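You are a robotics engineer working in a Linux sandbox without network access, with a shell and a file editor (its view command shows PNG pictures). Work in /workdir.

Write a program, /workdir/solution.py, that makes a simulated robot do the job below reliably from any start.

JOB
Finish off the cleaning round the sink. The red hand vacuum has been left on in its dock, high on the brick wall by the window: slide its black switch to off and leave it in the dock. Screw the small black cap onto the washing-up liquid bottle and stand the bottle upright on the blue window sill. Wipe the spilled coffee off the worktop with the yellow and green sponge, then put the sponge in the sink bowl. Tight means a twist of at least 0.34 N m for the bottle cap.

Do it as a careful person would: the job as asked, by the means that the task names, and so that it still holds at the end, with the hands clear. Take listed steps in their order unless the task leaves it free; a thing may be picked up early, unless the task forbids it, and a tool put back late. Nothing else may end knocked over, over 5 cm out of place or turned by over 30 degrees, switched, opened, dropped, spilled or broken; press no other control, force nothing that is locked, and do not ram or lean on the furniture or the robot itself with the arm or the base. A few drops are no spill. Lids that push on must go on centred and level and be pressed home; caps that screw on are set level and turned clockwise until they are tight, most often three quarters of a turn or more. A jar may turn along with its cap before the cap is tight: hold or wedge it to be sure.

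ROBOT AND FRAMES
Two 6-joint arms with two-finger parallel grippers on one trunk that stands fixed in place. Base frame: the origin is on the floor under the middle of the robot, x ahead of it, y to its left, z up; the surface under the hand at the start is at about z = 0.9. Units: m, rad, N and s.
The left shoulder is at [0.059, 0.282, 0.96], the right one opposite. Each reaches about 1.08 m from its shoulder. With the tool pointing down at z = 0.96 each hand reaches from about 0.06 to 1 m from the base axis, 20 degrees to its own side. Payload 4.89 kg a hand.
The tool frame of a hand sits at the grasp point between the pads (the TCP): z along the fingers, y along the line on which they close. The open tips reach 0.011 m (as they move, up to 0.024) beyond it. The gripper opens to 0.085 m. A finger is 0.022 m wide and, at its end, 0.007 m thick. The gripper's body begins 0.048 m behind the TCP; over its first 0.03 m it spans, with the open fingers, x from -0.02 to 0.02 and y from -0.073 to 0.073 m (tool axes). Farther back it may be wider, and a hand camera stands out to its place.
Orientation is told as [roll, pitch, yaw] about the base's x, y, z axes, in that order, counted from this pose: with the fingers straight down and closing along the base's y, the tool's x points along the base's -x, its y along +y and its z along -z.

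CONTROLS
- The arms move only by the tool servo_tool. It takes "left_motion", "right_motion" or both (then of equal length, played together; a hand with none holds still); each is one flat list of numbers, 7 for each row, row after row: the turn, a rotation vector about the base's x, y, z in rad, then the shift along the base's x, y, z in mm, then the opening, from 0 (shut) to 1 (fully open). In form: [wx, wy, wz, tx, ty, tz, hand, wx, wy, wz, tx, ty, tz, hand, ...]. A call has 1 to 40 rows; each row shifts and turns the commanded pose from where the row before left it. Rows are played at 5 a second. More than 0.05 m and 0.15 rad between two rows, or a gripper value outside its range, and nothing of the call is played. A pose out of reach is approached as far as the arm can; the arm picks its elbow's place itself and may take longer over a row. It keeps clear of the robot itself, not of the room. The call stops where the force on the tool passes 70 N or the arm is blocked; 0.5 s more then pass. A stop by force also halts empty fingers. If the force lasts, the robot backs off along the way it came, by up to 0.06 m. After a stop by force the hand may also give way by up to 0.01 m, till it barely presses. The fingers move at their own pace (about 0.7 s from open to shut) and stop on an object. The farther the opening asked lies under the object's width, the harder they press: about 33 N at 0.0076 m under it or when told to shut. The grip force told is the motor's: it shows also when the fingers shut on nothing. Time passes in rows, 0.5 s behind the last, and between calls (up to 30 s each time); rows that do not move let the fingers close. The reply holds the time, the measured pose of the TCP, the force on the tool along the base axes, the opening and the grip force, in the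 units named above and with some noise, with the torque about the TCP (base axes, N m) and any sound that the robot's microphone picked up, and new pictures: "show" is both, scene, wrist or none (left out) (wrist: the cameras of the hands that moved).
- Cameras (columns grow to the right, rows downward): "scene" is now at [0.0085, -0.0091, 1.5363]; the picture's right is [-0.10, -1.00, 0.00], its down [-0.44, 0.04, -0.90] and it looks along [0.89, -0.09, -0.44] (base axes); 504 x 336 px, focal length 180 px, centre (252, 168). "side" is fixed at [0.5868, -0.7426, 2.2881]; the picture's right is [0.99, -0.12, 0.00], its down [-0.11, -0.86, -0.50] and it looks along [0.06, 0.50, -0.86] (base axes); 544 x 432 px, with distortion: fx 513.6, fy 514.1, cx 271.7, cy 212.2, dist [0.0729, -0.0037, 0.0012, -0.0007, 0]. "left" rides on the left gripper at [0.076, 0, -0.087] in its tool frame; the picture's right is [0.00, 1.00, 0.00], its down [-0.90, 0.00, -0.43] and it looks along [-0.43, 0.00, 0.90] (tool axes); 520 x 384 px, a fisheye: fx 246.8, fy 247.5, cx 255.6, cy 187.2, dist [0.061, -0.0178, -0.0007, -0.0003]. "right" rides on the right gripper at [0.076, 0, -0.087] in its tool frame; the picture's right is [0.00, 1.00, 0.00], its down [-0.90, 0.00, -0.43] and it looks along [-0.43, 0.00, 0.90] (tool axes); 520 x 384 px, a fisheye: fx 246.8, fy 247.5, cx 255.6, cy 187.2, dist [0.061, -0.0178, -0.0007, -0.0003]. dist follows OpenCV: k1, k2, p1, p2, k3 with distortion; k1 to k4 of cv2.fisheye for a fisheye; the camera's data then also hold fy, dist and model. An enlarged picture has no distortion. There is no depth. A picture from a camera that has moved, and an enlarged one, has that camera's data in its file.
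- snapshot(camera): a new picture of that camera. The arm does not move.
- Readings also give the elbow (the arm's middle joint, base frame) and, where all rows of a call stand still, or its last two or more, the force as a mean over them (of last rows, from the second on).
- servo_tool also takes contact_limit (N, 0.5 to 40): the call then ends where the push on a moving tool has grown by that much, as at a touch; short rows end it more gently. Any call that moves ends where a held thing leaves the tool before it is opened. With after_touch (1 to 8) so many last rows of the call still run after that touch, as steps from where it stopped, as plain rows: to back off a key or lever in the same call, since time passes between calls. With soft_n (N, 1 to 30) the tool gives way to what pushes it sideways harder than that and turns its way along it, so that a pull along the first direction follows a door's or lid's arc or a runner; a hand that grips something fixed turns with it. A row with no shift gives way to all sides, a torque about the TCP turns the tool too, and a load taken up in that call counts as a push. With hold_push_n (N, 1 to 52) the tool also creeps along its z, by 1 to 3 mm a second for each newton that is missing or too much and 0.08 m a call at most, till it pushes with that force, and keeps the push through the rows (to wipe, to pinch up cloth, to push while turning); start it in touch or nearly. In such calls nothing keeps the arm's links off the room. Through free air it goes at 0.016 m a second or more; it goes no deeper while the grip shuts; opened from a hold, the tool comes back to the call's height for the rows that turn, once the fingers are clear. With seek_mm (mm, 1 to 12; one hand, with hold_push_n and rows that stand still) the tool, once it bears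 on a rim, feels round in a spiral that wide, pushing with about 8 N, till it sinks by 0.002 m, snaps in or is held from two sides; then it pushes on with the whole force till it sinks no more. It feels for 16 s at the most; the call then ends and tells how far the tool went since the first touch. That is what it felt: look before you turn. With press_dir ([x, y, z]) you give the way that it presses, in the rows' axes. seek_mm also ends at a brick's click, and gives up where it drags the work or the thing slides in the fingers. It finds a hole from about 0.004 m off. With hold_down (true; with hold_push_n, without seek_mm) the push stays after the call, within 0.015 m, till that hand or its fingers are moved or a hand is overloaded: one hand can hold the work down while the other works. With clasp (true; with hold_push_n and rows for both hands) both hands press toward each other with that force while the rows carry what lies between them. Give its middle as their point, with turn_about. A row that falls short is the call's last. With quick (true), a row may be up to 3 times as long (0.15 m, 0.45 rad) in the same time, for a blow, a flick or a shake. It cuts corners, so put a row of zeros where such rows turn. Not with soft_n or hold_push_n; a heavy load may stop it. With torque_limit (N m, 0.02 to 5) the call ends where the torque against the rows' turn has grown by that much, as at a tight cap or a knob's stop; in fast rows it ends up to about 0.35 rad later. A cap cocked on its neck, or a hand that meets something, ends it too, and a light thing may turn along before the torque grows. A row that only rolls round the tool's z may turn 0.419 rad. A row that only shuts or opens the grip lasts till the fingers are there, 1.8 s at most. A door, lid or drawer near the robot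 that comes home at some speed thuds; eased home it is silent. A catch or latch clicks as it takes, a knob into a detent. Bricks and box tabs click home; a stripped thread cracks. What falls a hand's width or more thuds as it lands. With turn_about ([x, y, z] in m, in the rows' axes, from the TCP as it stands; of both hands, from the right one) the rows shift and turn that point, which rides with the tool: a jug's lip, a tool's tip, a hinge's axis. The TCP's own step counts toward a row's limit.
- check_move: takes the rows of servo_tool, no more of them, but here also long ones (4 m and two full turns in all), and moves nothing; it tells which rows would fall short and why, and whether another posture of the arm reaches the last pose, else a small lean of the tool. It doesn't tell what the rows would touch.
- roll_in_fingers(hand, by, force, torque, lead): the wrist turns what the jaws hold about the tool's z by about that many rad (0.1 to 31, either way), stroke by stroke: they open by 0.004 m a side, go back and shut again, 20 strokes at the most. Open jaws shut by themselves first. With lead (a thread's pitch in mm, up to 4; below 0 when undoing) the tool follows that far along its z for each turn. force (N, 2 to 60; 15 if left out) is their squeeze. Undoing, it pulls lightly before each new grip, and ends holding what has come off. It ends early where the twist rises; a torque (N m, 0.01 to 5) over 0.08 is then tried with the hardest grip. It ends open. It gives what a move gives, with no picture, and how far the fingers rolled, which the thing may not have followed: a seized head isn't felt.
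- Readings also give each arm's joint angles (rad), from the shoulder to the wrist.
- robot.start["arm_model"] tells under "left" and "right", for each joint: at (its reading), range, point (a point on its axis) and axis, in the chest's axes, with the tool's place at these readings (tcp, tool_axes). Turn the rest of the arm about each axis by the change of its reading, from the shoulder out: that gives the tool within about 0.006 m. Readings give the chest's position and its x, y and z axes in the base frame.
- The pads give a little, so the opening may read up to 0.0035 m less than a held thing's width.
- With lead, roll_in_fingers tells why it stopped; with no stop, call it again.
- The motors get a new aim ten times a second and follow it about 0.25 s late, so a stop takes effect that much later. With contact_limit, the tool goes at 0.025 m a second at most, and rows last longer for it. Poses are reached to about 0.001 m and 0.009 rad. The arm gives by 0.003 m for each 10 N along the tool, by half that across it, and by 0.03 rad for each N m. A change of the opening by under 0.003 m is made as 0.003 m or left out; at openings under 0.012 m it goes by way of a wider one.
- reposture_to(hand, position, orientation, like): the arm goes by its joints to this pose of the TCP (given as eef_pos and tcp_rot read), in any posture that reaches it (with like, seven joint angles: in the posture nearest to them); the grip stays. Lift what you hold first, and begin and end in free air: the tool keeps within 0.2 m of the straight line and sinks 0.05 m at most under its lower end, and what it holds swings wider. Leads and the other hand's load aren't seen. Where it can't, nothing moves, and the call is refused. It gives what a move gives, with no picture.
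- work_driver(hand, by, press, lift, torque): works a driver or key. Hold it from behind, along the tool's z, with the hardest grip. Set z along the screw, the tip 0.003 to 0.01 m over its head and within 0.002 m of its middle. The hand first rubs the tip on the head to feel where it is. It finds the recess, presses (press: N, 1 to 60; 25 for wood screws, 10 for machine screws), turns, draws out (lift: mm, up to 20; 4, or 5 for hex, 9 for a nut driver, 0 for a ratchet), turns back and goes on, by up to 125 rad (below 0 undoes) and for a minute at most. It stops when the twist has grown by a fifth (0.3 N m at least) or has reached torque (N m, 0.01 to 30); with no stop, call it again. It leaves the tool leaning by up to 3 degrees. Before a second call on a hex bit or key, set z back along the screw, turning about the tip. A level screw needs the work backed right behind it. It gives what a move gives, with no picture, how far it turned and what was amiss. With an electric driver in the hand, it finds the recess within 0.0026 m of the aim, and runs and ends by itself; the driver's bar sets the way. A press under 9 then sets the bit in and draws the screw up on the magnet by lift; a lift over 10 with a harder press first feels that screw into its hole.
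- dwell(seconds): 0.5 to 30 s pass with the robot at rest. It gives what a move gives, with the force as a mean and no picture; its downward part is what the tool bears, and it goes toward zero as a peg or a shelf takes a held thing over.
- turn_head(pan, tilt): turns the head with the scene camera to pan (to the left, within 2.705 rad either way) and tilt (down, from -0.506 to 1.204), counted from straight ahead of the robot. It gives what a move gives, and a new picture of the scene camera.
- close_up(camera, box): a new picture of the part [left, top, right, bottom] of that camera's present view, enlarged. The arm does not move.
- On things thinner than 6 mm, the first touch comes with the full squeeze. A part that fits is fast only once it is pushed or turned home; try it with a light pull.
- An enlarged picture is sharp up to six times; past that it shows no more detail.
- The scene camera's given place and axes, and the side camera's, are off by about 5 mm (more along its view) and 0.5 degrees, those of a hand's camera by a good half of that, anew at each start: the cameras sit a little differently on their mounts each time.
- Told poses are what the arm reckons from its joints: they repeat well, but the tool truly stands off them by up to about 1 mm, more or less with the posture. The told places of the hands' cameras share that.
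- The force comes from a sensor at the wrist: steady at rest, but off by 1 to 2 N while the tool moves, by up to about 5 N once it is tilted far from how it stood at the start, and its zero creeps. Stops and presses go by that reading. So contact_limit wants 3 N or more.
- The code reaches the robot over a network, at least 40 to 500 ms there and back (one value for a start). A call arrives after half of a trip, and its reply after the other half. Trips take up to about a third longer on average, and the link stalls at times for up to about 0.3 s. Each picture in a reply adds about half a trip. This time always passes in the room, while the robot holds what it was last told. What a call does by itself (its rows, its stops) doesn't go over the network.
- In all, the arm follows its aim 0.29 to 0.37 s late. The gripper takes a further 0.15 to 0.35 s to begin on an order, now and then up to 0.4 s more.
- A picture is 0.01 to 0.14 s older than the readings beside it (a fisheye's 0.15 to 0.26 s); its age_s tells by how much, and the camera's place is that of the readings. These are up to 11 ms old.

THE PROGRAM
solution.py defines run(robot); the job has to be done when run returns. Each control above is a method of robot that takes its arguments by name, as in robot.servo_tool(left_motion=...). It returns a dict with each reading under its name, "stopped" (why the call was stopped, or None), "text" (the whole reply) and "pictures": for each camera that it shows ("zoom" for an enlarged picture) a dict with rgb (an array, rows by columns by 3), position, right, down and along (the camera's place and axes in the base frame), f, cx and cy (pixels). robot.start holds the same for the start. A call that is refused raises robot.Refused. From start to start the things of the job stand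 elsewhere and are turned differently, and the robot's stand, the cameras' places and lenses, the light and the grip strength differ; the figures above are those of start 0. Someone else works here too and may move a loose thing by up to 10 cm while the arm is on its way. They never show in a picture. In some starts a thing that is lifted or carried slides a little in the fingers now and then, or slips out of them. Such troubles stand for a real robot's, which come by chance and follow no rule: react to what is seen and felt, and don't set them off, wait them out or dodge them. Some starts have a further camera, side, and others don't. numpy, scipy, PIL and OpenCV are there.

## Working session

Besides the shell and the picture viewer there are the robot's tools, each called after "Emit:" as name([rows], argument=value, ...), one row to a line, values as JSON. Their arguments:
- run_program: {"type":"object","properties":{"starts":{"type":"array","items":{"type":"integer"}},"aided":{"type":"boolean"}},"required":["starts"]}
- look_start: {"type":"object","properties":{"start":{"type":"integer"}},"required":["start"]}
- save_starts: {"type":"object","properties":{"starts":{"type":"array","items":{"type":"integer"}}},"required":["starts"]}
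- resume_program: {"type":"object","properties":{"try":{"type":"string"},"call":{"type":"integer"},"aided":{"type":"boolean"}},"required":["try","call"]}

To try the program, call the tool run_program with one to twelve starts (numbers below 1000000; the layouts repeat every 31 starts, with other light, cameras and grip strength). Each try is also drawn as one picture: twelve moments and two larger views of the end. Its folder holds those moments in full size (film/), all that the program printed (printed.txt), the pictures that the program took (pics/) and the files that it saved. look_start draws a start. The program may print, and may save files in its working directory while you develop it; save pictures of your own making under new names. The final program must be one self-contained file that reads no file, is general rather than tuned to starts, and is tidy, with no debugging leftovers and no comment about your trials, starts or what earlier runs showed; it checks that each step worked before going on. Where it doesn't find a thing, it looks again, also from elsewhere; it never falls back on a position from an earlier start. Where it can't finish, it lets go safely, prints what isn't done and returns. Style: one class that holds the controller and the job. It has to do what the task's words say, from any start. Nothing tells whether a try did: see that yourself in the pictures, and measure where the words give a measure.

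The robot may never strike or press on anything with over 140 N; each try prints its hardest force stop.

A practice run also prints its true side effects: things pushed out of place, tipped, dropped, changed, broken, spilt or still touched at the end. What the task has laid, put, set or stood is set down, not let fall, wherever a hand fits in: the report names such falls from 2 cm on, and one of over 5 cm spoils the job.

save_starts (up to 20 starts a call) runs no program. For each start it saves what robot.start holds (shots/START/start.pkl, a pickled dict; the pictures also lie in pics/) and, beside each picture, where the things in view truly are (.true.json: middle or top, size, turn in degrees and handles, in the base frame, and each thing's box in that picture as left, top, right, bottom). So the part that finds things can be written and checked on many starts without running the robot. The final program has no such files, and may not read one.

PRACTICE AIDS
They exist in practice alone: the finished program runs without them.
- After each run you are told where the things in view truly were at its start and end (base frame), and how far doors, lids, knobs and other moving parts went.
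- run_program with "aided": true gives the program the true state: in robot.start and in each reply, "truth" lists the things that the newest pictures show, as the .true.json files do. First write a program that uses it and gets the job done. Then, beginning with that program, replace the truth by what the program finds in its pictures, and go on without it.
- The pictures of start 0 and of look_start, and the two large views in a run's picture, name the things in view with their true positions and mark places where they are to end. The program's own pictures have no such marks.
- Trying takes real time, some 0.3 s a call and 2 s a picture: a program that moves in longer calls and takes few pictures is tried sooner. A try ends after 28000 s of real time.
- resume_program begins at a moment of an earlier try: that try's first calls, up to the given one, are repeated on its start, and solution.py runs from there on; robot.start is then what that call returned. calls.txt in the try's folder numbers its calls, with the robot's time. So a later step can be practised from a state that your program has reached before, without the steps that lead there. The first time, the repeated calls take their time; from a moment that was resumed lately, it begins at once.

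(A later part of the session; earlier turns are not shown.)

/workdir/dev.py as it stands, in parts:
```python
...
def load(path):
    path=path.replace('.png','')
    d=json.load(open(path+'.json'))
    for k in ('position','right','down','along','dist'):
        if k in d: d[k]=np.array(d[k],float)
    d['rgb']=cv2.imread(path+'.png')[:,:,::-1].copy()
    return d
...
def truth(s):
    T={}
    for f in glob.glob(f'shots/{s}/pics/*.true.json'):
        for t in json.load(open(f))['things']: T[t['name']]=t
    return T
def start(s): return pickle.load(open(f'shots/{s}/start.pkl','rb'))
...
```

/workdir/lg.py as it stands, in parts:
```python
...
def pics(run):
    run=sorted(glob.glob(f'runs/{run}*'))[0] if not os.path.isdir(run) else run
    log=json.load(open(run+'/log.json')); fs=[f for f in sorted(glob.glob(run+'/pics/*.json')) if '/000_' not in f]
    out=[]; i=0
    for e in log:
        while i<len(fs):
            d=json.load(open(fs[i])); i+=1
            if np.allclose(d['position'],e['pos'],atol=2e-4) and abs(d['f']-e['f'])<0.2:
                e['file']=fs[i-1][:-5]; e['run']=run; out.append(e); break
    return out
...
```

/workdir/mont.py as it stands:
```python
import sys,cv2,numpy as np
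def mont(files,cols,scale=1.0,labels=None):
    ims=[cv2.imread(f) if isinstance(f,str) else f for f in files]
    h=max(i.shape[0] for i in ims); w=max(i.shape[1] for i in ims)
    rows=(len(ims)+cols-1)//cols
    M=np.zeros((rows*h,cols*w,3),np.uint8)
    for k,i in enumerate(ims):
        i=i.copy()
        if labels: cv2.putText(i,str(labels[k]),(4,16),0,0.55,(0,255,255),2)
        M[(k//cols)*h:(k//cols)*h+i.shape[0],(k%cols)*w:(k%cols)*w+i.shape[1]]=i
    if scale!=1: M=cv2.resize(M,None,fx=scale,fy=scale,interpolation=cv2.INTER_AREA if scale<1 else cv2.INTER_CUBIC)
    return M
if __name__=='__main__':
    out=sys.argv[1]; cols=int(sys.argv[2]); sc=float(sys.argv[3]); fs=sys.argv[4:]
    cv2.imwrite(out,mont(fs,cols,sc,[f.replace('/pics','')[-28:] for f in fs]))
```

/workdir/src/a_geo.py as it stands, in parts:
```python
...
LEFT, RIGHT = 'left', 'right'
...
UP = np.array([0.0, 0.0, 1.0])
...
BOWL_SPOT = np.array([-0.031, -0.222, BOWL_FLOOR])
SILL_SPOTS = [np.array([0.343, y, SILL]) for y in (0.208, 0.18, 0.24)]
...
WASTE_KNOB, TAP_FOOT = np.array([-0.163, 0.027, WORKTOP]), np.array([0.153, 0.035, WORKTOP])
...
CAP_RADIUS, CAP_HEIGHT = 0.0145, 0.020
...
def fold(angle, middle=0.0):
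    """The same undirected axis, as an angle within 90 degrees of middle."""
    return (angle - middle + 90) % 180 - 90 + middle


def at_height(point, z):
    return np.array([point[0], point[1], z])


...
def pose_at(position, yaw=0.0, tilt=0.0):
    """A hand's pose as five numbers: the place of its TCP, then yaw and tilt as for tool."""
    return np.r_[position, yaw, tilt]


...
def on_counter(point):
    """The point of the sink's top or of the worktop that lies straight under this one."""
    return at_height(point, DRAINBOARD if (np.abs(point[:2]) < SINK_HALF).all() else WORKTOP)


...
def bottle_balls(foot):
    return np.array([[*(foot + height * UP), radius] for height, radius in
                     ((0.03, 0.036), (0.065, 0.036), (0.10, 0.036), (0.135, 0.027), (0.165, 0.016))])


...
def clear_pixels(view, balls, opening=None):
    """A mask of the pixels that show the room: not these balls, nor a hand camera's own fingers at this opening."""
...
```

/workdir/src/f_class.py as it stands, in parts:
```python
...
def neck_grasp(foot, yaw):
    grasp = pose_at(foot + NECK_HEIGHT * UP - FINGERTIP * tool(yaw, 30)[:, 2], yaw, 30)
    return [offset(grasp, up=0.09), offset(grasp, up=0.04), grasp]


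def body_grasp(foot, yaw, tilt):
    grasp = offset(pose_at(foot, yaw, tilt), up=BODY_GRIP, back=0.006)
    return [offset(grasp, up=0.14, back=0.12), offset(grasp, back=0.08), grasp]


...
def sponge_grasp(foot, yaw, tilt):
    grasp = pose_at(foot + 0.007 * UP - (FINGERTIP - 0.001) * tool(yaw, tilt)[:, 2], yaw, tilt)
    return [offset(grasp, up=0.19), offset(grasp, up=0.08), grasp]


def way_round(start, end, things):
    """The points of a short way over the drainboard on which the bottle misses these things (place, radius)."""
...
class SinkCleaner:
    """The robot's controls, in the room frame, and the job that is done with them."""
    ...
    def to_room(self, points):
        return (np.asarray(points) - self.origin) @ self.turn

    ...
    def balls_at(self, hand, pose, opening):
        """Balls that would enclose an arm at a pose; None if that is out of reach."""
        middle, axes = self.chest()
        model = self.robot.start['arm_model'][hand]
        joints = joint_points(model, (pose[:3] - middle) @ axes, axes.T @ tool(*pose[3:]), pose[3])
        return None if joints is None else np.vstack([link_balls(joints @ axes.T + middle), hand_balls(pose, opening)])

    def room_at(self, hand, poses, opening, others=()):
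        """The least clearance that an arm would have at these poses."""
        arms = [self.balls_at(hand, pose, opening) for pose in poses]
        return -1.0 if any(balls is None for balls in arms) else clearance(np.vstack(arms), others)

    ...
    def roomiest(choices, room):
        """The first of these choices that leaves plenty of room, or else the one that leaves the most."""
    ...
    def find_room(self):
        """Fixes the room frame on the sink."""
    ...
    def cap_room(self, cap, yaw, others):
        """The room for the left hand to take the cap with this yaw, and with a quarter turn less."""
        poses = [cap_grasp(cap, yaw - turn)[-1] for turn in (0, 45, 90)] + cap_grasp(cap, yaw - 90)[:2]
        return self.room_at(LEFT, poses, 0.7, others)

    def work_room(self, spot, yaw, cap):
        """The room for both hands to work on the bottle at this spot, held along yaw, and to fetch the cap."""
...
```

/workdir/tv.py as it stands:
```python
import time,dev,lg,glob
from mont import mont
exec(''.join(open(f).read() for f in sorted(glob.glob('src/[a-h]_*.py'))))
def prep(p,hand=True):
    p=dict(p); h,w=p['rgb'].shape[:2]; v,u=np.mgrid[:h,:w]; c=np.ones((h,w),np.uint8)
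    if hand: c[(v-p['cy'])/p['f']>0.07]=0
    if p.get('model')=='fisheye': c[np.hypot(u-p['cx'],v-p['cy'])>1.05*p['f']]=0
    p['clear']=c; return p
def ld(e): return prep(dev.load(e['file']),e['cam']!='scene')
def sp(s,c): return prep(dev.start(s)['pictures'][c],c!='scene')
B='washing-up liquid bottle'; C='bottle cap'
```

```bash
FINGERTIP = 0.023                                    # how far the tips of nearly shut fingers reach beyond the TCP
NECK_HEIGHT, BODY_GRIP, CAP_GRIP = 0.161, 0.086, 0.028
SPONGE_GRIP = 0.3                                    # an opening that squashes the sponge a little
TIGHT = 0.45                                         # N m, safely more than the 0.34 asked for
POINTING = (-5, 102)                                 # square to the handle of the vacuum
SCREW_YAWS = (140, -140)                             # the wrist's stroke
CAP_YAWS = (30, 60, 0, 90, -30, 120, -60)
WORK_SPOTS = [(np.array([x, y, DRAINBOARD]), yaw) for yaw in (25, 50) for x, y in
              ((-0.01, 0.138), (0.03, 0.13), (-0.06, 0.11), (0.04, 0.20), (-0.11, 0.11), (0.04, 0.28), (-0.12, 0.26))]
UNDER_DOCK = np.array([-0.13, -0.35, 1.45, 0, 60])
REST = {LEFT: np.array([-0.12, 0.23, 1.23, 0, 0]), RIGHT: np.array([-0.13, -0.36, 1.23, 0, 0])}
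LOOKOUTS = {LEFT: np.array([[-0.12, 0.23, 1.23, 0, 0], [-0.05, 0.23, 1.25, 0, 15], [-0.06, 0.10, 1.25, 0, 0],
                            [-0.12, 0.33, 1.25, 0, 0], [-0.19, 0.18, 1.25, 0, -10]]),
            RIGHT: np.array([[-0.10, -0.50, 1.20, 0, 0], [-0.04, -0.50, 1.20, 0, 12], [0.00, -0.48, 1.20, 0, 25],
                             [-0.16, -0.55, 1.22, 0, -10]])}
SILL_LOOKOUTS = np.array([[0.0, 0.22, 1.23, 0, 30], [0.05, 0.26, 1.20, -10, 35]])
''')
open('/workdir/src/a_geo.py','w').write(s)
E
cat > hook.py <<'E'


# ---- development only ----
import json, sys, time, traceback
_log = open('log.txt', 'w'); _pics = []; _T = {}; _me = [None]; _n = [0]
BOT, CAP = 'washing-up liquid bottle', 'bottle cap'
def L(*a, show=False):
    line = f"#{_n[0]} t={_me[0].now['t']:.0f} " + ' '.join(str(np.round(x, 4)) if isinstance(x, (np.ndarray, float, np.floating)) else str(x) for x in a)
    _log.write(line + '\n'); _log.flush()
    if show: print(line)
def _who():
    f = sys._getframe(2); names = []
    while f:
        if f.f_locals.get('self') is _me[0] and f.f_code.co_name not in ('call', 'play', 'attempt', 'do_job', '_call', '_view', '_step'): names.append(f.f_code.co_name)
        f = f.f_back
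    return '/'.join(names[::-1])
def _true(name):
    t = _T.get(name)
    return None if t is None else (np.round(_me[0].to_room(t['centre']), 4).tolist(), t.get('yaw'), t.get('tilt'))
_call0, _view0, _attempt0 = SinkCleaner.call, SinkCleaner.view, SinkCleaner.attempt
def _call(self, name, **k):
    _n[0] += 1
    r = _call0(self, name, **k)
    for t in r.get('truth') or []: _T[t['name']] = t
    ex = [l[:200] for l in r['text'].split('\n') if not l.startswith(('left_', 'right_', 'chest', 'head pan', 't:', 'right joints allow', 'left joints allow')) and l.strip()]
    if name in ('servo_tool', 'dwell'):
        for h in (LEFT, RIGHT):
            if h + '_motion' in k or (name == 'dwell' and self.opening[h] < 1):
                L(_who(), h[0], self.pose(h)[:3], self.pose(h)[3:].round(), 'F', r.get(h + '_mean force') if name == 'dwell' else r[h + '_contact_force'], 'T', r[h + '_wrist_torque'], 'w', r[h + '_width'], 'g', r[h + '_grasp_force'], *[e for e in ex if name != 'dwell'])
    if any(w in r['text'] for w in ('thud', 'left the tool', 'leant', 'crack', 'out of reach')): L('EVENT', _who(), ex, show=True)
    return r
def _view(self, picture, camera, hidden=()):
    v = _view0(self, picture, camera, hidden)
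    _pics.append(dict(tag=_who(), cam=camera, n=_n[0], pos=[float(x) for x in picture['position']], f=float(picture['f']), origin=self.origin.tolist(), turn=self.turn.tolist(), opening=self.opening.get(camera), hidden=np.array([b for h in (LEFT, RIGHT) if h != camera for b in self.arm_balls(h)] + list(hidden)).round(4).tolist(), truth={k: _T[k] for k in (BOT, CAP, 'sponge', 'vacuum switch') if k in _T}))
    return v
def _attempt(self, step, *a, **k):
    def _step():
        try: step()
        except (Trouble, self.robot.Refused) as e:
            L('TROUBLE', step.__name__, repr(e)[:200], show=True); raise
        L('OK', step.__name__)
    return _attempt0(self, _step, *a, **k)
SinkCleaner.call, SinkCleaner.view, SinkCleaner.attempt = _call, _view, _attempt
def _wrap(name, thing):
    f = globals()[name]
    def g(*a, **k):
        t0 = time.process_time(); r = f(*a, **k)
        s = (len(r[0]), round(r[1], 2)) if name == 'find_coffee' else [np.round(x, 4).tolist() for x in r] if isinstance(r, (tuple, list)) else r
        L('   ', name, s, 'true', thing and _true(thing), f'{time.process_time() - t0:.1f}s')
        return r
    globals()[name] = g
for _a in (('find_sink', None), ('find_bottle', BOT), ('find_cap', CAP), ('best_place', BOT), ('find_sponge', 'sponge'), ('find_coffee', None), ('find_switch', 'vacuum switch'), ('blue_share', None), ('bottle_stands_at', BOT), ('crossing', None), ('way_round', None)): _wrap(*_a)
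def run(robot):
    me = _me[0] = SinkCleaner(robot)
    for t in robot.start.get('truth') or []: _T[t['name']] = t
    try:
        globals().get('DEV', SinkCleaner.do_job)(me)
        L('END', show=True)
    except Exception:
        L(traceback.format_exc(), show=True)
    finally:
        json.dump(_pics, open('log.json', 'w'))
E
cat > mk.sh <<'E'
#!/bin/bash
cd /workdir; cat src/[a-h]_*.py "$@" > solution.py; python3 -m pyflakes solution.py 2>/dev/null; python3 -c "import ast;ast.parse(open('solution.py').read())"; wc -l solution.py
E
chmod +x mk.sh; ./mk.sh hook.py
```

```text
12:    r=b.call('servo_tool',left_motion=[0]*7*3,hold_push_n=8,seek_mm=6); b.rep(L,'seek'); print(off())
1123 solution.py
```

```bash
cd /workdir && cat > t11.py <<'E'
from tv import *
class Fake:
    def __init__(s,n): s.start=dev.start(n)
for n in range(31):
    me=SinkCleaner(Fake(n)); t0=time.time(); me.find_room(); T=dev.truth(n)
    b=on_counter(me.to_room(T[B]['centre'])); c=on_counter(me.to_room(T[C]['centre'])); s=at_height(me.to_room(T['sponge']['centre']),0.9)
    t1=time.time()
    spot,facing=me.roomiest(WORK_SPOTS,lambda ch: me.work_room(*ch,c)); t2=time.time()
    turn=fold(facing-T[B]['yaw'])
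    f=lambda yaw: me.room_at(LEFT, neck_grasp(b, yaw) + neck_grasp(spot, yaw + turn), 0.7)
    yaw=me.roomiest(sorted(range(-50, 71, 10), key=lambda yaw: abs(yaw - 10) + 0.9 * abs(yaw + turn - 10)),f)
    way=way_round(b,spot,((c, CAP_RADIUS), (WASTE_KNOB, 0.018), (TAP_FOOT, 0.03)))
    cs=np.array(T['sponge']['corners']); e=max((cs[0]-cs[3],cs[0]-cs[1]),key=lambda v:np.hypot(v[0],v[1])); a=np.degrees(np.arctan2(e[1],e[0]))
    g=lambda choice: me.room_at(RIGHT, sponge_grasp(s, *choice), 1.0)
    ch=me.roomiest([(fold(a, middle), tilt) for tilt in (0, 15, 30) for middle in (0, -60, 60)],g)
    print(n,me.origin.round(3)[:2],'spot',spot[:2],facing,round(me.work_room(spot,facing,c),3),'neck',yaw,round(turn),round(f(yaw),3),[w[:2].round(2).tolist() for w in way[:-1]],'sp',np.round(ch),round(g(ch),3),f'{t1-t0:.1f} {t2-t1:.1f} {time.time()-t2:.1f}')
hold=body_grasp(spot,25,65); others=np.vstack([bottle_balls(spot), me.balls_at(RIGHT, hold[-1], 0.5)])
print([(y,round(me.cap_room(c,y,others),3)) for y in CAP_YAWS])
print('hold',me.room_at(RIGHT,hold,1.0),'carry',me.room_at(LEFT,body_grasp(spot,25,60),1.0))
for h in (LEFT,RIGHT): print([round(me.room_at(h,[p],1.0),3) for p in LOOKOUTS[h]])
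print([round(me.room_at(LEFT,[p],1.0),3) for p in SILL_LOOKOUTS],[round(me.room_at(LEFT,[pose_at(p+[-.006,0,0.1],0,60)],1.0),3) for p in SILL_SPOTS])
print(me.room_at(RIGHT,[sponge_grasp(BOWL_SPOT,0,0)[-1]],0.9))
E
python3 t11.py
```

```text
0 [0.626 0.056] spot [-0.11  0.11] 25 0.033 neck 10 71 0.128 [] sp [-1.  0.] 0.071 0.4 0.4 0.1
1 [0.63  0.052] spot [0.04 0.2 ] 25 0.015 neck 10 -79 0.063 [] sp [53.  0.] 0.106 0.4 0.3 0.1
2 [0.63 0.  ] spot [0.04 0.2 ] 25 0.016 neck 10 -11 0.139 [] sp [14.  0.] 0.114 0.4 0.2 0.1
3 [0.638 0.   ] spot [0.04 0.2 ] 25 0.017 neck 10 1 0.13 [] sp [58.  0.] 0.04 0.5 0.3 0.1
4 [0.634 0.004] spot [0.04 0.2 ] 25 0.017 neck 10 83 0.051 [] sp [-12.   0.] 0.02 0.4 0.3 0.1
5 [0.634 0.052] spot [0.04 0.2 ] 25 0.018 neck 10 74 0.062 [] sp [6. 0.] 0.044 0.4 0.3 0.1
6 [0.63  0.008] spot [-0.11  0.11] 25 0.033 neck 10 -21 0.131 [] sp [51.  0.] 0.082 0.4 0.3 0.1
7 [0.63  0.052] spot [0.04 0.2 ] 25 0.015 neck 10 -40 0.087 [] sp [-70.   0.] 0.024 0.4 0.2 0.1
8 [0.634 0.056] spot [0.04 0.2 ] 25 0.016 neck 10 -70 0.086 [] sp [42.  0.] 0.053 0.4 0.3 0.1
9 [0.634 0.056] spot [0.04 0.2 ] 25 0.016 neck 10 7 0.128 [[-0.1, 0.22]] sp [-56.   0.] 0.027 0.4 0.3 0.1
10 [0.634 0.056] spot [0.04 0.2 ] 25 0.016 neck 10 -48 0.131 [] sp [-12.   0.] 0.042 0.4 0.3 0.1
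11 [ 0.634 -0.004] spot [0.04 0.2 ] 25 0.017 neck 10 6 0.129 [] sp [1. 0.] 0.09 0.4 0.3 0.1
12 [0.626 0.052] spot [-0.11  0.11] 25 0.033 neck 10 55 0.133 [] sp [-16.   0.] 0.105 0.4 0.3 0.1
13 [0.634 0.052] spot [0.04 0.2 ] 25 0.018 neck 10 -33 0.034 [] sp [-29.   0.] 0.066 0.4 0.3 0.1
14 [0.63  0.052] spot [0.04 0.2 ] 25 0.015 neck 10 -79 0.072 [] sp [12.  0.] 0.016 0.4 0.2 0.1
15 [0.634 0.048] spot [0.04 0.2 ] 25 0.018 neck 10 3 0.132 [] sp [13.  0.] 0.051 0.4 0.3 0.1
16 [0.63  0.052] spot [0.04 0.2 ] 25 0.015 neck 10 -27 0.149 [] sp [71.  0.] 0.067 0.4 0.3 0.1
17 [0.63  0.052] spot [0.04 0.2 ] 25 0.015 neck 10 5 0.115 [] sp [31.  0.] 0.024 0.4 0.3 0.1
18 [0.634 0.052] spot [0.04 0.2 ] 25 0.018 neck 10 34 0.082 [] sp [36.  0.] 0.027 0.4 0.3 0.1
19 [0.63  0.052] spot [0.04 0.2 ] 25 0.015 neck 10 2 0.078 [] sp [-115.   15.] 0.032 0.4 0.3 0.1
20 [0.63  0.052] spot [0.04 0.2 ] 25 0.016 neck 10 -88 0.064 [] sp [8. 0.] 0.062 0.4 0.3 0.1
21 [0.634 0.052] spot [0.04 0.2 ] 25 0.018 neck 10 -54 0.118 [] sp [9. 0.] 0.081 0.5 0.3 0.1
22 [0.626 0.048] spot [0.04 0.2 ] 25 0.018 neck 10 83 0.051 [] sp [42.  0.] 0.072 0.5 0.3 0.1
23 [0.63  0.052] spot [0.04 0.2 ] 25 0.015 neck 10 -25 0.052 [] sp [-21.   0.] 0.021 0.5 0.3 0.1
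24 [0.63 0.06] spot [-0.11  0.11] 25 0.033 neck 10 9 0.082 [] sp [6. 0.] 0.065 0.4 0.4 0.1
25 [0.63  0.052] spot [0.04 0.2 ] 25 0.016 neck 10 76 0.059 [] sp [-18.   0.] 0.053 0.4 0.3 0.1
26 [0.634 0.052] spot [0.04 0.2 ] 25 0.018 neck 10 12 0.123 [] sp [9. 0.] 0.054 0.4 0.3 0.1
27 [0.634 0.048] spot [0.04 0.2 ] 25 0.018 neck 10 85 0.049 [] sp [83.  0.] 0.051 0.4 0.3 0.1
28 [0.63  0.004] spot [-0.11  0.11] 25 0.033 neck 10 -20 0.148 [] sp [39.  0.] 0.111 0.4 0.3 0.1
29 [ 0.634 -0.048] spot [0.04 0.2 ] 25 0.017 neck 10 34 0.102 [[-0.16, 0.22]] sp [15.  0.] 0.042 0.4 0.3 0.1
30 [0.63  0.044] spot [0.04 0.2 ] 25 0.018 neck 10 -76 0.076 [] sp [70.  0.] 0.083 0.4 0.3 0.1
[(30, np.float64(0.02)), (60, np.float64(0.02)), (0, np.float64(0.02)), (90, np.float64(-0.006)), (-30, np.float64(0.022)), (120, np.float64(-0.009)), (-60, np.float64(0.02))]
hold 0.01752976190323035 carry 0.05345903515535818
[np.float64(0.196), np.float64(0.168), np.float64(0.182), np.float64(0.126), np.float64(0.223)]
[np.float64(0.171), np.float64(0.133), np.float64(0.126), np.float64(0.161)]
[np.float64(0.164), np.float64(0.112)] [np.float64(0.028), np.float64(0.028), np.float64(0.028)]
0.10542031119120815
```

```bash
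cd /workdir && cat > t12.py <<'E'
from tv import *
class Fake:
    def __init__(s,n): s.start=dev.start(n)
me=SinkCleaner(Fake(1)); me.find_room(); c=np.array([-0.101,0.288,0.897])
for spot,yaw in WORK_SPOTS+[(np.array([-0.01,0.138,0.897]),y) for y in (10,15,35,40)]:
    hold=body_grasp(spot,yaw,65); others=np.vstack([bottle_balls(spot), me.balls_at(RIGHT, hold[-1], 0.5)])
    print(spot[:2],yaw,'hold',[round(float(me.room_at(RIGHT,[p],1.0,[*c+0.01*UP,0.018])),3) for p in hold],'roll',round(me.room_at(LEFT, [pose_at(spot + 0.185 * UP, turn) for turn in range(-150, 151, 60)], 0.7),3),[round(float(me.cap_room(c,y,others)),3) for y in CAP_YAWS])
E
python3 t12.py
```

```text
[-0.01   0.138] 25 hold [0.157, 0.013, 0.028] roll 0.06 [0.054, 0.047, 0.049, 0.019, 0.049, 0.029, 0.054]
[0.03 0.13] 25 hold [0.148, 0.008, 0.022] roll 0.024 [0.067, 0.072, 0.071, 0.045, 0.067, 0.036, 0.067]
[-0.06  0.11] 25 hold [0.178, 0.052, 0.009] roll 0.1 [0.08, 0.054, 0.078, 0.048, 0.077, 0.046, 0.077]
[0.04 0.2 ] 25 hold [0.155, 0.029, 0.018] roll 0.083 [0.016, 0.015, 0.014, -0.012, 0.015, -0.011, 0.016]
[-0.11  0.11] 25 hold [0.19, 0.049, 0.033] roll 0.149 [0.077, 0.055, 0.073, 0.041, 0.076, 0.044, 0.074]
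[0.04 0.28] 25 hold [0.16, 0.019, 0.033] roll 0.046 [-0.059, -0.051, -0.058, -0.053, -0.064, -0.055, -0.059]
[-0.12  0.26] 25 hold [0.214, 0.092, 0.042] roll 0.147 [-0.04, -0.044, -0.041, -0.04, -0.044, -0.04, -0.04]
[-0.01   0.138] 50 hold [0.157, 0.021, 0.036] roll 0.06 [0.07, 0.074, 0.072, 0.049, 0.073, 0.039, 0.07]
[0.03 0.13] 50 hold [0.116, 0.04, 0.048] roll 0.024 [0.097, 0.103, 0.099, 0.071, 0.096, 0.067, 0.097]
[-0.06  0.11] 50 hold [0.174, 0.045, 0.008] roll 0.1 [0.08, 0.077, 0.079, 0.049, 0.077, 0.051, 0.08]
[0.04 0.2 ] 50 hold [0.126, 0.035, 0.018] roll 0.083 [0.039, 0.046, 0.04, 0.033, 0.042, 0.007, 0.039]
[-0.11  0.11] 50 hold [0.19, 0.051, 0.01] roll 0.149 [0.077, 0.055, 0.073, 0.041, 0.076, 0.044, 0.074]
[0.04 0.28] 50 hold [0.145, 0.018, 0.025] roll 0.046 [-0.008, -0.007, -0.004, -0.018, -0.007, -0.035, -0.008]
[-0.12  0.26] 50 hold [0.176, 0.072, 0.027] roll 0.147 [-0.04, -0.044, -0.041, -0.04, -0.044, -0.04, -0.04]
[-0.01   0.138] 10 hold [0.17, 0.05, 0.028] roll 0.06 [0.036, 0.023, 0.034, 0.005, 0.033, 0.011, 0.036]
[-0.01   0.138] 15 hold [0.164, 0.035, 0.027] roll 0.06 [0.042, 0.035, 0.039, 0.009, 0.038, 0.017, 0.042]
[-0.01   0.138] 35 hold [0.152, 0.008, 0.022] roll 0.06 [0.066, 0.057, 0.061, 0.03, 0.061, 0.039, 0.066]
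[-0.01   0.138] 40 hold [0.152, 0.008, 0.024] roll 0.06 [0.07, 0.062, 0.067, 0.036, 0.067, 0.039, 0.07]
```

```bash
cd /workdir && sed -i 's/for yaw in (25, 50) for x, y in/for yaw in (20, 50) for x, y in/' src/a_geo.py && sed -i 's/(0.04, 0.20), (-0.11, 0.11), (0.04, 0.28), (-0.12, 0.26))/(-0.11, 0.11), (0.04, 0.20), (0.04, 0.28), (-0.12, 0.26))/' src/a_geo.py && python3 t12.py | head -2 && ./mk.sh hook.py
```

```text
[-0.01   0.138] 20 hold [0.159, 0.022, 0.027] roll 0.06 [0.048, 0.044, 0.044, 0.013, 0.043, 0.023, 0.048]
[0.03 0.13] 20 hold [0.149, 0.01, 0.025] roll 0.024 [0.062, 0.06, 0.066, 0.042, 0.062, 0.031, 0.062]
1123 solution.py
```

Emit:
run_program(starts=[10], aided=true)

```text
start 10: the program ran to its end; ended at 384 s after 201 calls; force stops 0; side effects: none; picture: runs/012_start10/film.png
truly, at the start (base frame, m): vacuum switch middle [0.809, -0.442, 1.683], slid to 0.009 (shut 0.0, open 0.009); washing-up liquid bottle middle [0.521, 0.186, 0.985], turned -107.0 degrees; window sill top [0.974, 0.05, 0.93], turned -90.0 degrees; sponge middle [0.75, -0.39, 0.916]; sink bowl top [0.631, -0.121, 0.74], turned -90.0 degrees; bottle cap middle [0.53, 0.34, 0.907], turned -90.0 degrees; roll of freezer bags middle [0.743, 0.553, 1.255], turned -90.0 degrees; tap spout middle [0.762, 0.033, 1.148], turned to 0.0 degrees (shut -15.0, open 95.0); waste knob middle [0.468, 0.079, 0.908], turned to -0.0 degrees (shut 0.0, open 70.0); roll of bin bags middle [0.743, 0.602, 1.257], turned -90.0 degrees; ice cube bag box middle [0.742, 0.602, 1.295], turned 0.0 degrees; washing soda box middle [0.685, 0.684, 1.298], turned -90.0 degrees; tap lever middle [0.784, -0.007, 1.012], turned to 0.0 degrees (shut 0.0, open 30.0); soap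 pump middle [0.896, 0.496, 1.134], slid to -0.0 (shut 0.0, open 0.013)
truly, at the end (base frame, m): vacuum switch middle [0.81, -0.442, 1.674], slid to 0.0001 (shut 0.0, open 0.009); washing-up liquid bottle middle [0.622, 0.203, 0.985], turned -163.0 degrees; window sill top [0.974, 0.05, 0.93], turned -90.0 degrees; sponge middle [0.603, -0.165, 0.756]; sink bowl top [0.631, -0.121, 0.74], turned -90.0 degrees; bottle cap middle [0.53, 0.34, 0.907], turned -90.0 degrees; tap spout middle [0.762, 0.033, 1.148], turned to 0.0 degrees (shut -15.0, open 95.0); waste knob middle [0.468, 0.079, 0.908], turned to -0.0 degrees (shut 0.0, open 70.0); washing soda box middle [0.685, 0.684, 1.298], turned -90.0 degrees; soap pump middle [0.896, 0.496, 1.134], slid to -0.0 (shut 0.0, open 0.013)
truly, parts that move: vacuum switch slides from 0 (shut) to 9 (open) mm: 9 at the start, 0.1 to 9 on the way, 0.1 at the end; tap spout turns from -15 (shut) to 95 (open) degrees: 0 at the start, 0 to 0 on the way, 0 at the end; waste knob turns from 0 (shut) to 70 (open) degrees: -0 at the start, -0 to -0 on the way, -0 at the end; tap lever turns from 0 (shut) to 30 (open) degrees: 0 at the start, 0 to 0 on the way, 0 at the end; soap pump slides from 0 (shut) to 13 (open) mm: -0 at the start, -0 to -0 on the way, -0 at the end; tap temperature collar turns from -30 (shut) to 45 (open) degrees: -0 at the start, -0 to -0 on the way, -0 at the end; waste pin slides from 0 (shut) to 11 (open) mm: -0 at the start, -0 to -0 on the way, -0 at the end; right stop valve turns from 0 (shut) to 360 (open) degrees: 360 at the start, 360 to 360 on the way, 360 at the end
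#62 t=102 TROUBLE cap_bottle Trouble('the neck of the bottle is not seen')
#87 t=152 TROUBLE cap_bottle Trouble('the neck of the bottle is not seen')
#112 t=202 TROUBLE cap_bottle Trouble('the neck of the bottle is not seen')
#137 t=253 TROUBLE cap_bottle Trouble('the neck of the bottle is not seen')
#164 t=308 TROUBLE cap_bottle Trouble('the neck of the bottle is not seen')
Not done: capping the bottle and standing it on the sill (the neck of the bottle is not seen).
#201 t=384 END
```

```bash
cd /workdir && cut -c1-230 runs/012_start10/log.txt | sed -n '1,12p;26,75p'; cut -c1-230 runs/012_start10/log.txt | tail -52
```

```text
#0 t=0     find_sink [[0.634, 0.056, 0.0], 0.0] true None 0.4s
#0 t=0 OK find_room
#2 t=2     find_switch [ 0.176  -0.4975  1.689 ] true ([0.175, -0.498, 1.683], None, None) 0.1s
#3 t=6 _attempt/switch_off_vacuum/go/move r [-0.13   -0.3498  1.4498] [ 0. 60.] F [-4.1, -5.2, 1.3] T [0.4, -0.18, 0.54] w 0.0 g 27.8
#4 t=9 _attempt/switch_off_vacuum/sight_switch/go/move r [ 0.0561 -0.4277  1.6894] [ -5. 102.] F [-7.9, -6.8, 2.4] T [-0.08, 0.45, 0.89] w 0.0 g 26.8
#5 t=9     find_switch [ 0.176  -0.5015  1.6865] true ([0.175, -0.498, 1.683], None, None) 0.0s
#6 t=11 _attempt/switch_off_vacuum/sight_switch/go/move r [ 0.0957 -0.5373  1.7087] [ -5. 102.] F [-7.4, -7.0, 2.2] T [-0.11, 0.44, 0.93] w 0.0 g 27.5
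#7 t=11     find_switch [ 0.176  -0.499   1.6835] true ([0.175, -0.498, 1.683], None, None) 0.0s
#7 t=11     crossing [[0.1722, -0.4997, 1.6832], 0.0013] true None 0.0s
#8 t=12 _attempt/switch_off_vacuum/slide_switch/go/move r [ 0.1354 -0.4977  1.7147] [ -5. 102.] F [-7.2, -6.6, 2.0] T [-0.1, 0.37, 0.87] w 0.0 g 28.1
#9 t=17 _attempt/switch_off_vacuum/slide_switch/move r [ 0.1669 -0.4971  1.7151] [ -5. 102.] F [-6.4, -6.8, 2.2] T [-0.1, 0.4, 0.9] w 0.0 g 27.4 stopped in row 19 (right hand): the force on the tool changed by as much as was asked
#10 t=18 _attempt/switch_off_vacuum/slide_switch/go/move r [ 0.1588 -0.4976  1.7151] [ -5. 102.] F [-6.6, -7.7, 2.2] T [-0.1, 0.41, 1.02] w 0.0 g 27.7
#24 t=32 _attempt/switch_off_vacuum/sight_switch/go/move r [ 0.0964 -0.537   1.7092] [ -5. 102.] F [-7.1, -6.7, 2.7] T [-0.07, 0.48, 0.87] w 0.0 g 27.4
#25 t=32     find_switch [ 0.176 -0.499  1.677] true ([0.176, -0.498, 1.674], None, None) 0.0s
#26 t=34 _attempt/switch_off_vacuum/move r [ 0.0566 -0.5341  1.7088] [ -5. 102.] F [-7.2, -6.8, 2.6] T [-0.11, 0.49, 0.88] w 0.0 g 27.3
#27 t=37 _attempt/switch_off_vacuum/move r [-0.1298 -0.35    1.4504] [ 0. 60.] F [-4.2, -4.6, 1.3] T [0.37, -0.18, 0.5] w 0.0 g 27.9
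#27 t=37 OK switch_off_vacuum
#28 t=38 _attempt/withdraw/move l [-0.1201  0.2301  1.2296] [-0.  0.] F [0.0, -0.2, -0.3] T [0.05, -0.01, -0.02] w 0.0852 g 0.1
#29 t=40 _attempt/withdraw/grip r [-0.1302 -0.3499  1.4507] [ 0. 60.] F [-4.2, -4.3, 1.2] T [0.34, -0.2, 0.44] w 0.0852 g 0.0
#30 t=44 _attempt/withdraw/move r [-0.1295 -0.3593  1.2297] [0. 0.] F [-0.4, -0.2, -0.1] T [0.05, -0.07, 0.0] w 0.0852 g 0.1
#31 t=45 _attempt/cap_bottle/search_bottle/search/go/move l [-0.1201  0.23    1.2305] [-0.  0.] F [-0.1, -0.4, -0.1] T [0.05, -0.02, 0.0] w 0.0852 g 0.1
#32 t=45     find_bottle [[-0.115, 0.129, 0.897], 50] true ([-0.113, 0.13, 0.985], -107.0, 0) 0.6s
#33 t=46 _attempt/cap_bottle/search/go/move l [-0.1201  0.2301  1.2295] [-0.  0.] F [0.0, -0.2, 0.1] T [0.04, 0.0, 0.0] w 0.0852 g 0.1
#34 t=46     find_cap [[-0.107, 0.287, 0.897], 0.0] true ([-0.104, 0.284, 0.907], -90.0, 0) 1.0s
#35 t=50 _attempt/cap_bottle/shift_bottle/approach/go/move l [-0.1266  0.1274  1.1682] [10. 30.] F [0.2, -1.0, 0.3] T [0.16, 0.06, 0.11] w 0.0592 g 0.1
#36 t=50     find_bottle [[-0.115, 0.131, 0.897], 80] true ([-0.113, 0.13, 0.985], -107.0, 0) 0.2s
#37 t=52 _attempt/cap_bottle/shift_bottle/approach/go/move l [-0.1259  0.129   1.1177] [10. 30.] F [0.1, -1.1, 0.6] T [0.16, 0.07, 0.12] w 0.0592 g 0.0
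#38 t=52     find_bottle [[-0.114, 0.132, 0.897], 85] true ([-0.113, 0.13, 0.985], -107.0, 0) 0.2s
#39 t=53 _attempt/cap_bottle/shift_bottle/approach/go/move l [-0.1259  0.1301  1.0783] [10. 30.] F [0.0, -0.9, 0.6] T [0.13, 0.07, 0.1] w 0.0592 g 0.1
#39 t=53     way_round [[-0.01, 0.138, 0.897]] true None 0.0s
#40 t=54 _attempt/cap_bottle/shift_bottle/lifting_force l [-0.126   0.1301  1.0784] [10. 30.] F [0.01, -1.02, 0.69] T [0.13, 0.08, 0.1] w 0.0592 g 0.1
#41 t=56 _attempt/cap_bottle/shift_bottle/grip l [-0.126   0.13    1.0784] [10. 30.] F [0.3, -1.1, 0.6] T [0.13, 0.08, 0.1] w 0.0224 g 33.8
#42 t=58 _attempt/cap_bottle/shift_bottle/lift_bottle/go/move l [-0.1249  0.1295  1.0871] [10. 30.] F [0.2, -0.9, -1.8] T [0.13, 0.07, 0.08] w 0.0224 g 33.8
#43 t=59 _attempt/cap_bottle/shift_bottle/lift_bottle/lifting_force l [-0.1249  0.1295  1.0871] [10. 30.] F [0.12, -0.9, -1.96] T [0.13, 0.03, 0.08] w 0.0224 g 33.4
#44 t=62 _attempt/cap_bottle/shift_bottle/go/move l [-0.0219  0.1363  1.0873] [10. 30.] F [-0.4, -1.0, -1.8] T [0.12, -0.01, 0.09] w 0.0224 g 33.1
#45 t=66 _attempt/cap_bottle/shift_bottle/go/move l [-0.0168  0.148   1.0875] [-55.  30.] F [0.0, -1.2, -1.1] T [0.25, 0.06, 0.07] w 0.0224 g 33.6
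#46 t=68 _attempt/cap_bottle/shift_bottle/touch_down/move l [-0.0165  0.1476  1.0785] [-55.  30.] F [-0.2, -1.7, 1.2] T [0.23, -0.01, 0.08] w 0.0224 g 34.0 stopped in row 8 (left hand): the force on the tool changed by as much as 
#47 t=69 _attempt/cap_bottle/shift_bottle/grip l [-0.0165  0.1476  1.0785] [-55.  30.] F [0.0, -1.3, 0.7] T [0.23, 0.03, 0.09] w 0.06 g 0.0
#48 t=71 _attempt/cap_bottle/shift_bottle/go/move l [-0.0165  0.1476  1.1485] [-55.  30.] F [-0.2, -1.4, 0.4] T [0.25, 0.0, 0.06] w 0.06 g 0.1
#49 t=75 _attempt/cap_bottle/hold_bottle/go/move l [-0.0103  0.1383  1.1516] [-0. -0.] F [-0.4, -0.5, -0.2] T [0.07, -0.05, -0.01] w 0.06 g 0.0
#50 t=75     find_bottle [[-0.011, 0.138, 0.897], 5] true ([-0.01, 0.136, 0.985], -171.0, 0) 0.1s
#51 t=80 _attempt/cap_bottle/hold_bottle/go/move r [-0.1297  0.0949  1.123 ] [20. 65.] F [-5.9, -5.2, 1.9] T [0.28, -0.17, 0.26] w 0.0852 g 0.0
#52 t=82 _attempt/cap_bottle/hold_bottle/go/move r [-0.0916  0.108   0.9831] [20. 65.] F [-6.0, -4.7, 2.6] T [0.2, -0.11, 0.2] w 0.0852 g 0.0
#53 t=82     find_bottle [[-0.011, 0.138, 0.897], 20] true ([-0.01, 0.136, 0.985], -171.0, 0) 0.1s
#54 t=84 _attempt/cap_bottle/hold_bottle/go/move r [-0.017   0.1358  0.9832] [20. 65.] F [-6.0, -4.6, 2.3] T [0.21, -0.13, 0.17] w 0.0852 g 0.1
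#55 t=86 _attempt/cap_bottle/hold_bottle/grip r [-0.017   0.1356  0.9831] [20. 65.] F [-5.9, -4.7, 2.0] T [0.25, -0.14, 0.18] w 0.0416 g 33.6
#56 t=91 _attempt/cap_bottle/measure_neck/go/move l [-0.0104  0.1382  1.1302] [90.  0.] F [-0.3, -0.6, 0.2] T [0.1, -0.04, 0.0] w 0.06 g 0.1
#58 t=91     best_place [[-0.0112, 0.1403, 0.897], 0.5065] true ([-0.011, 0.139, 0.986], -165.0, 0) 0.1s
#59 t=97 _attempt/cap_bottle/measure_neck/go/move l [-0.0106  0.138   1.1301] [-0.  0.] F [-0.3, -0.2, 0.0] T [0.04, -0.04, -0.01] w 0.06 g 0.0
#60 t=102 _attempt/cap_bottle/measure_neck/go/move l [-0.01    0.1379  1.1304] [-90.   0.] F [-0.2, -0.2, 0.1] T [0.04, -0.03, 0.0] w 0.06 g 0.1
#62 t=102     best_place [[-0.0102, 0.1408, 0.897], 0.0927] true ([-0.011, 0.139, 0.986], -165.0, 0) 0.1s
#62 t=102 TROUBLE cap_bottle Trouble('the neck of the bottle is not seen')
#63 t=107 _attempt/withdraw/move l [-0.1202  0.2301  1.23  ] [-0. -0.] F [0.0, -0.7, -0.5] T [0.12, -0.03, -0.01] w 0.0848 g 0.0
#64 t=109 _attempt/withdraw/grip r [-0.017   0.1356  0.9831] [20. 65.] F [-6.3, -4.3, 2.4] T [0.2, -0.12, 0.12] w 0.0852 g 0.0
#65 t=111 _attempt/withdraw/move r [-0.102   0.1055  0.9834] [20. 65.] F [-5.0, -4.1, 2.6] T [0.18, -0.03, 0.15] w 0.0852 g 0.0
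#66 t=112 _attempt/withdraw/move r [-0.1297  0.0943  1.1029] [20. 65.] F [-5.8, -5.0, 1.8] T [0.28, -0.17, 0.23] w 0.0852 g 0.0
#67 t=117 _attempt/withdraw/move r [-0.13   -0.3597  1.2294] [-0.  0.] F [-0.4, 0.6, 0.1] T [-0.09, -0.03, -0.01] w 0.0852 g 0.0
#68 t=118 _attempt/cap_bottle/search_bottle/search/go/move l [-0.1201  0.2301  1.23  ] [ 0. -0.] F [-0.1, -0.4, -0.2] T [0.06, -0.05, -0.01] w 0.0848 g 0.0
#69 t=118     find_bottle None true ([-0.011, 0.139, 0.985], -165.0, 0) 0.6s
#70 t=120 _attempt/cap_bottle/search_bottle/search/go/move l [-0.05    0.2303  1.2496] [ 0. 15.] F [0.0, -0.9, 0.4] T [0.13, 0.0, 0.03] w 0.0848 g 0.0
#71 t=120     find_bottle [[-0.013, 0.138, 0.897], 20] true ([-0.011, 0.139, 0.985], -165.0, 0) 0.6s
#72 t=122 _attempt/cap_bottle/search/go/move l [-0.1203  0.2295  1.2305] [0. 0.] F [0.2, -0.5, 0.2] T [0.1, 0.0, 0.0] w 0.0848 g 0.1
#152 t=280     find_bottle [[-0.013, 0.147, 0.897], 10] true ([-0.012, 0.145, 0.985], -163.0, 0) 0.1s
#153 t=285 _attempt/cap_bottle/hold_bottle/go/move r [-0.1311  0.1044  1.1228] [20. 65.] F [-5.3, -4.8, 2.8] T [0.19, -0.04, 0.23] w 0.0852 g 0.0
#154 t=287 _attempt/cap_bottle/hold_bottle/go/move r [-0.0943  0.1174  0.9827] [20. 65.] F [-5.9, -4.6, 2.9] T [0.19, -0.02, 0.2] w 0.0852 g 0.1
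#155 t=287     find_bottle [[-0.013, 0.147, 0.897], 5] true ([-0.012, 0.145, 0.985], -163.0, 0) 0.1s
#156 t=290 _attempt/cap_bottle/hold_bottle/go/move r [-0.0183  0.1451  0.9827] [20. 65.] F [-5.9, -4.7, 2.6] T [0.19, -0.1, 0.19] w 0.0852 g 0.1
#157 t=292 _attempt/cap_bottle/hold_bottle/grip r [-0.0182  0.1449  0.9829] [20. 65.] F [-5.7, -4.7, 2.2] T [0.22, -0.16, 0.17] w 0.0416 g 33.8
#158 t=297 _attempt/cap_bottle/measure_neck/go/move l [-0.0125  0.1478  1.1295] [90.  0.] F [-0.2, -0.3, 0.2] T [0.05, -0.04, 0.01] w 0.0848 g 0.1
#160 t=297     best_place [[-0.013, 0.15, 0.897], 0.5286] true ([-0.012, 0.148, 0.986], -163.0, 1) 0.1s
#161 t=302 _attempt/cap_bottle/measure_neck/go/move l [-0.0124  0.1477  1.1296] [-0.  0.] F [0.1, -0.1, 0.1] T [0.01, 0.01, 0.0] w 0.0848 g 0.0
#162 t=308 _attempt/cap_bottle/measure_neck/go/move l [-0.0124  0.1476  1.1294] [-90.   0.] F [0.0, -0.3, 0.1] T [0.05, -0.03, 0.03] w 0.0848 g 0.1
#164 t=308     best_place [[-0.0128, 0.1518, 0.897], 0.0849] true ([-0.012, 0.148, 0.986], -163.0, 1) 0.1s
#164 t=308 TROUBLE cap_bottle Trouble('the neck of the bottle is not seen')
#165 t=313 _attempt/withdraw/move l [-0.1202  0.2306  1.2304] [ 0. -0.] F [0.0, -0.1, 0.2] T [0.03, -0.01, 0.0] w 0.0848 g 0.1
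#166 t=315 _attempt/withdraw/grip r [-0.0182  0.1449  0.9829] [20. 65.] F [-5.9, -4.4, 2.3] T [0.19, -0.13, 0.16] w 0.0852 g 0.1
#167 t=317 _attempt/withdraw/move r [-0.1032  0.114   0.983 ] [19. 65.] F [-4.8, -4.3, 2.2] T [0.22, -0.06, 0.19] w 0.0852 g 0.0
#168 t=318 _attempt/withdraw/move r [-0.1312  0.1041  1.1031] [20. 65.] F [-5.2, -4.1, 1.5] T [0.22, -0.18, 0.15] w 0.0852 g 0.1
#169 t=323 _attempt/withdraw/move r [-0.1296 -0.3596  1.2294] [0. 0.] F [0.6, 0.5, 0.4] T [-0.09, 0.06, -0.01] w 0.0852 g 0.0
#170 t=325 _attempt/wipe_coffee/search/go/move r [-0.1004 -0.5     1.1999] [ 0. -0.] F [0.1, 0.2, 0.1] T [-0.03, 0.01, 0.01] w 0.0852 g 0.1
#171 t=325     find_coffee (1379, 0.97) true None 0.0s
#172 t=326 _attempt/wipe_coffee/take_sponge/search/go/move r [-0.1004 -0.5     1.2009] [-0. -0.] F [0.5, 0.2, -0.1] T [-0.06, 0.07, 0.0] w 0.0852 g 0.0
#173 t=326     find_sponge [[0.115, -0.45, 0.9], 168.0] true ([0.116, -0.446, 0.916], None, None) 0.2s
#174 t=329 _attempt/wipe_coffee/take_sponge/approach/go/move r [ 0.1157 -0.4496  1.1187] [-12.  -0.] F [0.0, 0.3, 0.8] T [-0.04, -0.04, 0.0] w 0.0852 g 0.1
#175 t=329     find_sponge [[0.115, -0.448, 0.9], 168.0] true ([0.116, -0.446, 0.916], None, None) 0.1s
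#176 t=331 _attempt/wipe_coffee/take_sponge/approach/go/move r [ 0.1151 -0.4484  1.0085] [-12.   0.] F [0.4, -0.1, 0.7] T [0.02, 0.05, 0.0] w 0.0852 g 0.1
#177 t=331     find_sponge [[0.117, -0.448, 0.9], 168.0] true ([0.116, -0.446, 0.916], None, None) 0.1s
#178 t=334 _attempt/wipe_coffee/take_sponge/approach/go/move r [ 0.1165 -0.4478  0.9295] [-12.  -0.] F [0.2, -0.1, 1.3] T [0.01, 0.02, 0.02] w 0.0852 g 0.1
#179 t=336 _attempt/wipe_coffee/take_sponge/grip r [ 0.1173 -0.4475  0.9331] [-12.   0.] F [0.6, 0.2, 7.9] T [-0.1, 0.13, 0.0] w 0.03 g 14.9
#180 t=337 _attempt/wipe_coffee/take_sponge/go/move r [ 0.1173 -0.4475  0.9549] [-12.  -0.] F [0.8, 0.0, 0.4] T [-0.01, 0.09, -0.01] w 0.0292 g 11.8
#181 t=340 _attempt/wipe_coffee/wipe/go/move r [-0.0509 -0.4731  0.9487] [0. 0.] F [0.4, 0.6, 0.1] T [-0.08, 0.04, 0.0] w 0.0292 g 11.8
#182 t=342 _attempt/wipe_coffee/wipe/touch_down/move r [-0.05   -0.4722  0.9394] [0. 0.] F [0.5, 0.0, 2.7] T [-0.02, 0.08, 0.0] w 0.0292 g 12.6 stopped in row 8 (right hand): the force on the tool changed by as much as was asked; 
#183 t=346 _attempt/wipe_coffee/wipe/move r [-0.1813 -0.4725  0.9356] [0. 0.] F [2.5, 0.4, 4.6] T [-0.08, -0.01, 0.0] w 0.0296 g 13.5
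#184 t=347 _attempt/wipe_coffee/wipe/move r [-0.1817 -0.4994  0.9346] [-0. -0.] F [0.5, 2.8, 5.3] T [-0.03, 0.07, -0.01] w 0.0296 g 13.3
#185 t=350 _attempt/wipe_coffee/wipe/move r [-0.0509 -0.5002  0.9344] [-0. -0.] F [-1.8, 0.4, 5.2] T [-0.09, 0.12, 0.0] w 0.0296 g 13.2
#186 t=352 _attempt/wipe_coffee/wipe/move r [-0.0499 -0.5273  0.9345] [0. 0.] F [0.2, 3.6, 5.6] T [-0.09, 0.06, 0.0] w 0.0296 g 13.1
#187 t=355 _attempt/wipe_coffee/wipe/move r [-0.1804 -0.5287  0.9344] [0. 0.] F [3.4, 0.6, 5.5] T [-0.04, 0.12, -0.03] w 0.0296 g 13.2
#188 t=357 _attempt/wipe_coffee/wipe/move r [-0.1818 -0.5548  0.934 ] [ 0. -0.] F [1.0, 3.2, 6.3] T [-0.04, 0.11, -0.01] w 0.0296 g 13.5
#189 t=360 _attempt/wipe_coffee/wipe/move r [-0.051  -0.557   0.9342] [-0. -0.] F [-2.2, 0.4, 6.2] T [-0.1, 0.08, 0.02] w 0.0296 g 13.2
#190 t=362 _attempt/wipe_coffee/wipe/go/move r [-0.0504 -0.5565  0.962 ] [-0.  0.] F [0.6, -0.6, 0.2] T [0.05, 0.06, -0.01] w 0.0292 g 11.5
#191 t=364 _attempt/wipe_coffee/go/move r [-0.0279 -0.5146  1.0889] [ 0. -0.] F [0.0, 0.1, 0.0] T [-0.03, -0.02, -0.01] w 0.0292 g 11.8
#192 t=364     find_coffee (0, 0.86) true None 0.0s
#192 t=364 OK wipe_coffee
#193 t=368 _attempt/put_sponge_in_bowl/go/move r [-0.0311 -0.2218  0.9694] [0. 0.] F [0.4, -0.3, 0.6] T [0.03, 0.04, -0.02] w 0.0292 g 12.0
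#194 t=371 _attempt/put_sponge_in_bowl/go/move r [-0.0309 -0.2219  0.7891] [0. 0.] F [0.6, 0.4, 0.4] T [-0.06, 0.08, 0.0] w 0.0292 g 11.8
#195 t=373 _attempt/put_sponge_in_bowl/put_sponge_down/touch_down/move r [-0.0303 -0.222   0.7795] [0. 0.] F [-0.1, -0.1, 2.2] T [-0.01, 0.02, 0.0] w 0.0292 g 12.8 stopped in row 8 (right hand): the force on the tool changed by as
#196 t=375 _attempt/put_sponge_in_bowl/grip r [-0.0307 -0.222   0.7782] [0. 0.] F [0.1, -0.1, 0.4] T [0.01, 0.01, 0.0] w 0.0772 g 0.0
#197 t=378 _attempt/put_sponge_in_bowl/go/move r [-0.0312 -0.2221  1.0197] [ 0. -0.] F [0.2, 0.0, -0.6] T [-0.03, 0.0, -0.02] w 0.0772 g 0.1
#198 t=378     find_sponge [[-0.033, -0.226, 0.74], 176.0] true ([-0.031, -0.221, 0.756], None, None) 0.1s
#198 t=378 OK put_sponge_in_bowl
#199 t=380 _attempt/withdraw/move l [-0.1203  0.2305  1.2304] [-0. -0.] F [-0.1, 0.1, 0.2] T [0.01, -0.02, 0.01] w 0.0848 g 0.1
#200 t=382 _attempt/withdraw/move r [-0.0312 -0.2221  1.135 ] [0. 0.] F [0.8, -0.1, 0.4] T [0.0, 0.1, -0.02] w 0.0772 g 0.2
#201 t=384 _attempt/withdraw/move r [-0.1289 -0.3599  1.2296] [-0.  0.] F [0.5, 0.4, 0.3] T [-0.06, 0.05, 0.0] w 0.0852 g 0.0
#201 t=384 END
```

```bash
cd /workdir && cat > rv.py <<'E'
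"""views of a run, rebuilt in the room frame"""
from tv import *
import json,os
def views(run):
    run=sorted(glob.glob(f'runs/{run}*'))[0] if not os.path.isdir(run) else run
    log=json.load(open(run+'/log.json')); fs=sorted(glob.glob(run+'/pics/*.json')); fs=[f for f in fs if '.true' not in f]; D=[json.load(open(f)) for f in fs]; out=[]; i=0
    for e in log:
        rng=range(len(fs)) if e['n']==0 else range(i,len(fs))
        for j in rng:
            if np.allclose(D[j]['position'],e['pos'],atol=2e-4) and abs(D[j]['f']-e['f'])<0.2:
                e['file']=fs[j][:-5]; e['run']=run; e['tag']=e['tag'].replace('_attempt/',''); out.append(e)
                if e['n']: i=j+1
                break
    return out
def V(e):
    p=dev.load(e['file']); o,t=np.array(e['origin']),np.array(e['turn'])
    p['position']=(p['position']-o)@t
    for k in ('right','down','along'): p[k]=p[k]@t
    p['clear']=clear_pixels(p,np.array(e['hidden']),e['opening']); return p
def TR(e,name): return (np.array(e['truth'][name]['centre'])-e['origin'])@np.array(e['turn'])
def showv(es,cols=3,sc=0.8,mask=True,out='v/a.png'):
    ims=[]
    for e in es:
        v=V(e); i=v['rgb'][...,::-1].copy()
        if mask: i[v['clear']==0]=(0.6*i[v['clear']==0]+[0,0,70]).astype(np.uint8)
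        k=min(520/i.shape[1],384/i.shape[0]); ims.append(cv2.resize(i,None,fx=k,fy=k,interpolation=cv2.INTER_AREA) if k<1 else i)
    cv2.imwrite(out,mont(ims,cols,sc,[f"{e['run'][5:]} #{e['n']} "+e['tag'][-34:] for e in es]))
if __name__=='__main__':
    import sys
    es=views(sys.argv[1]); ns=[int(a) for a in sys.argv[4:]]
    showv([e for e in es if e['n'] in ns] if ns else es,int(sys.argv[2]),float(sys.argv[3]))
E
python3 rv.py 012 3 0.8 32 57 58 61 62 69
```

```text
(no output)
```

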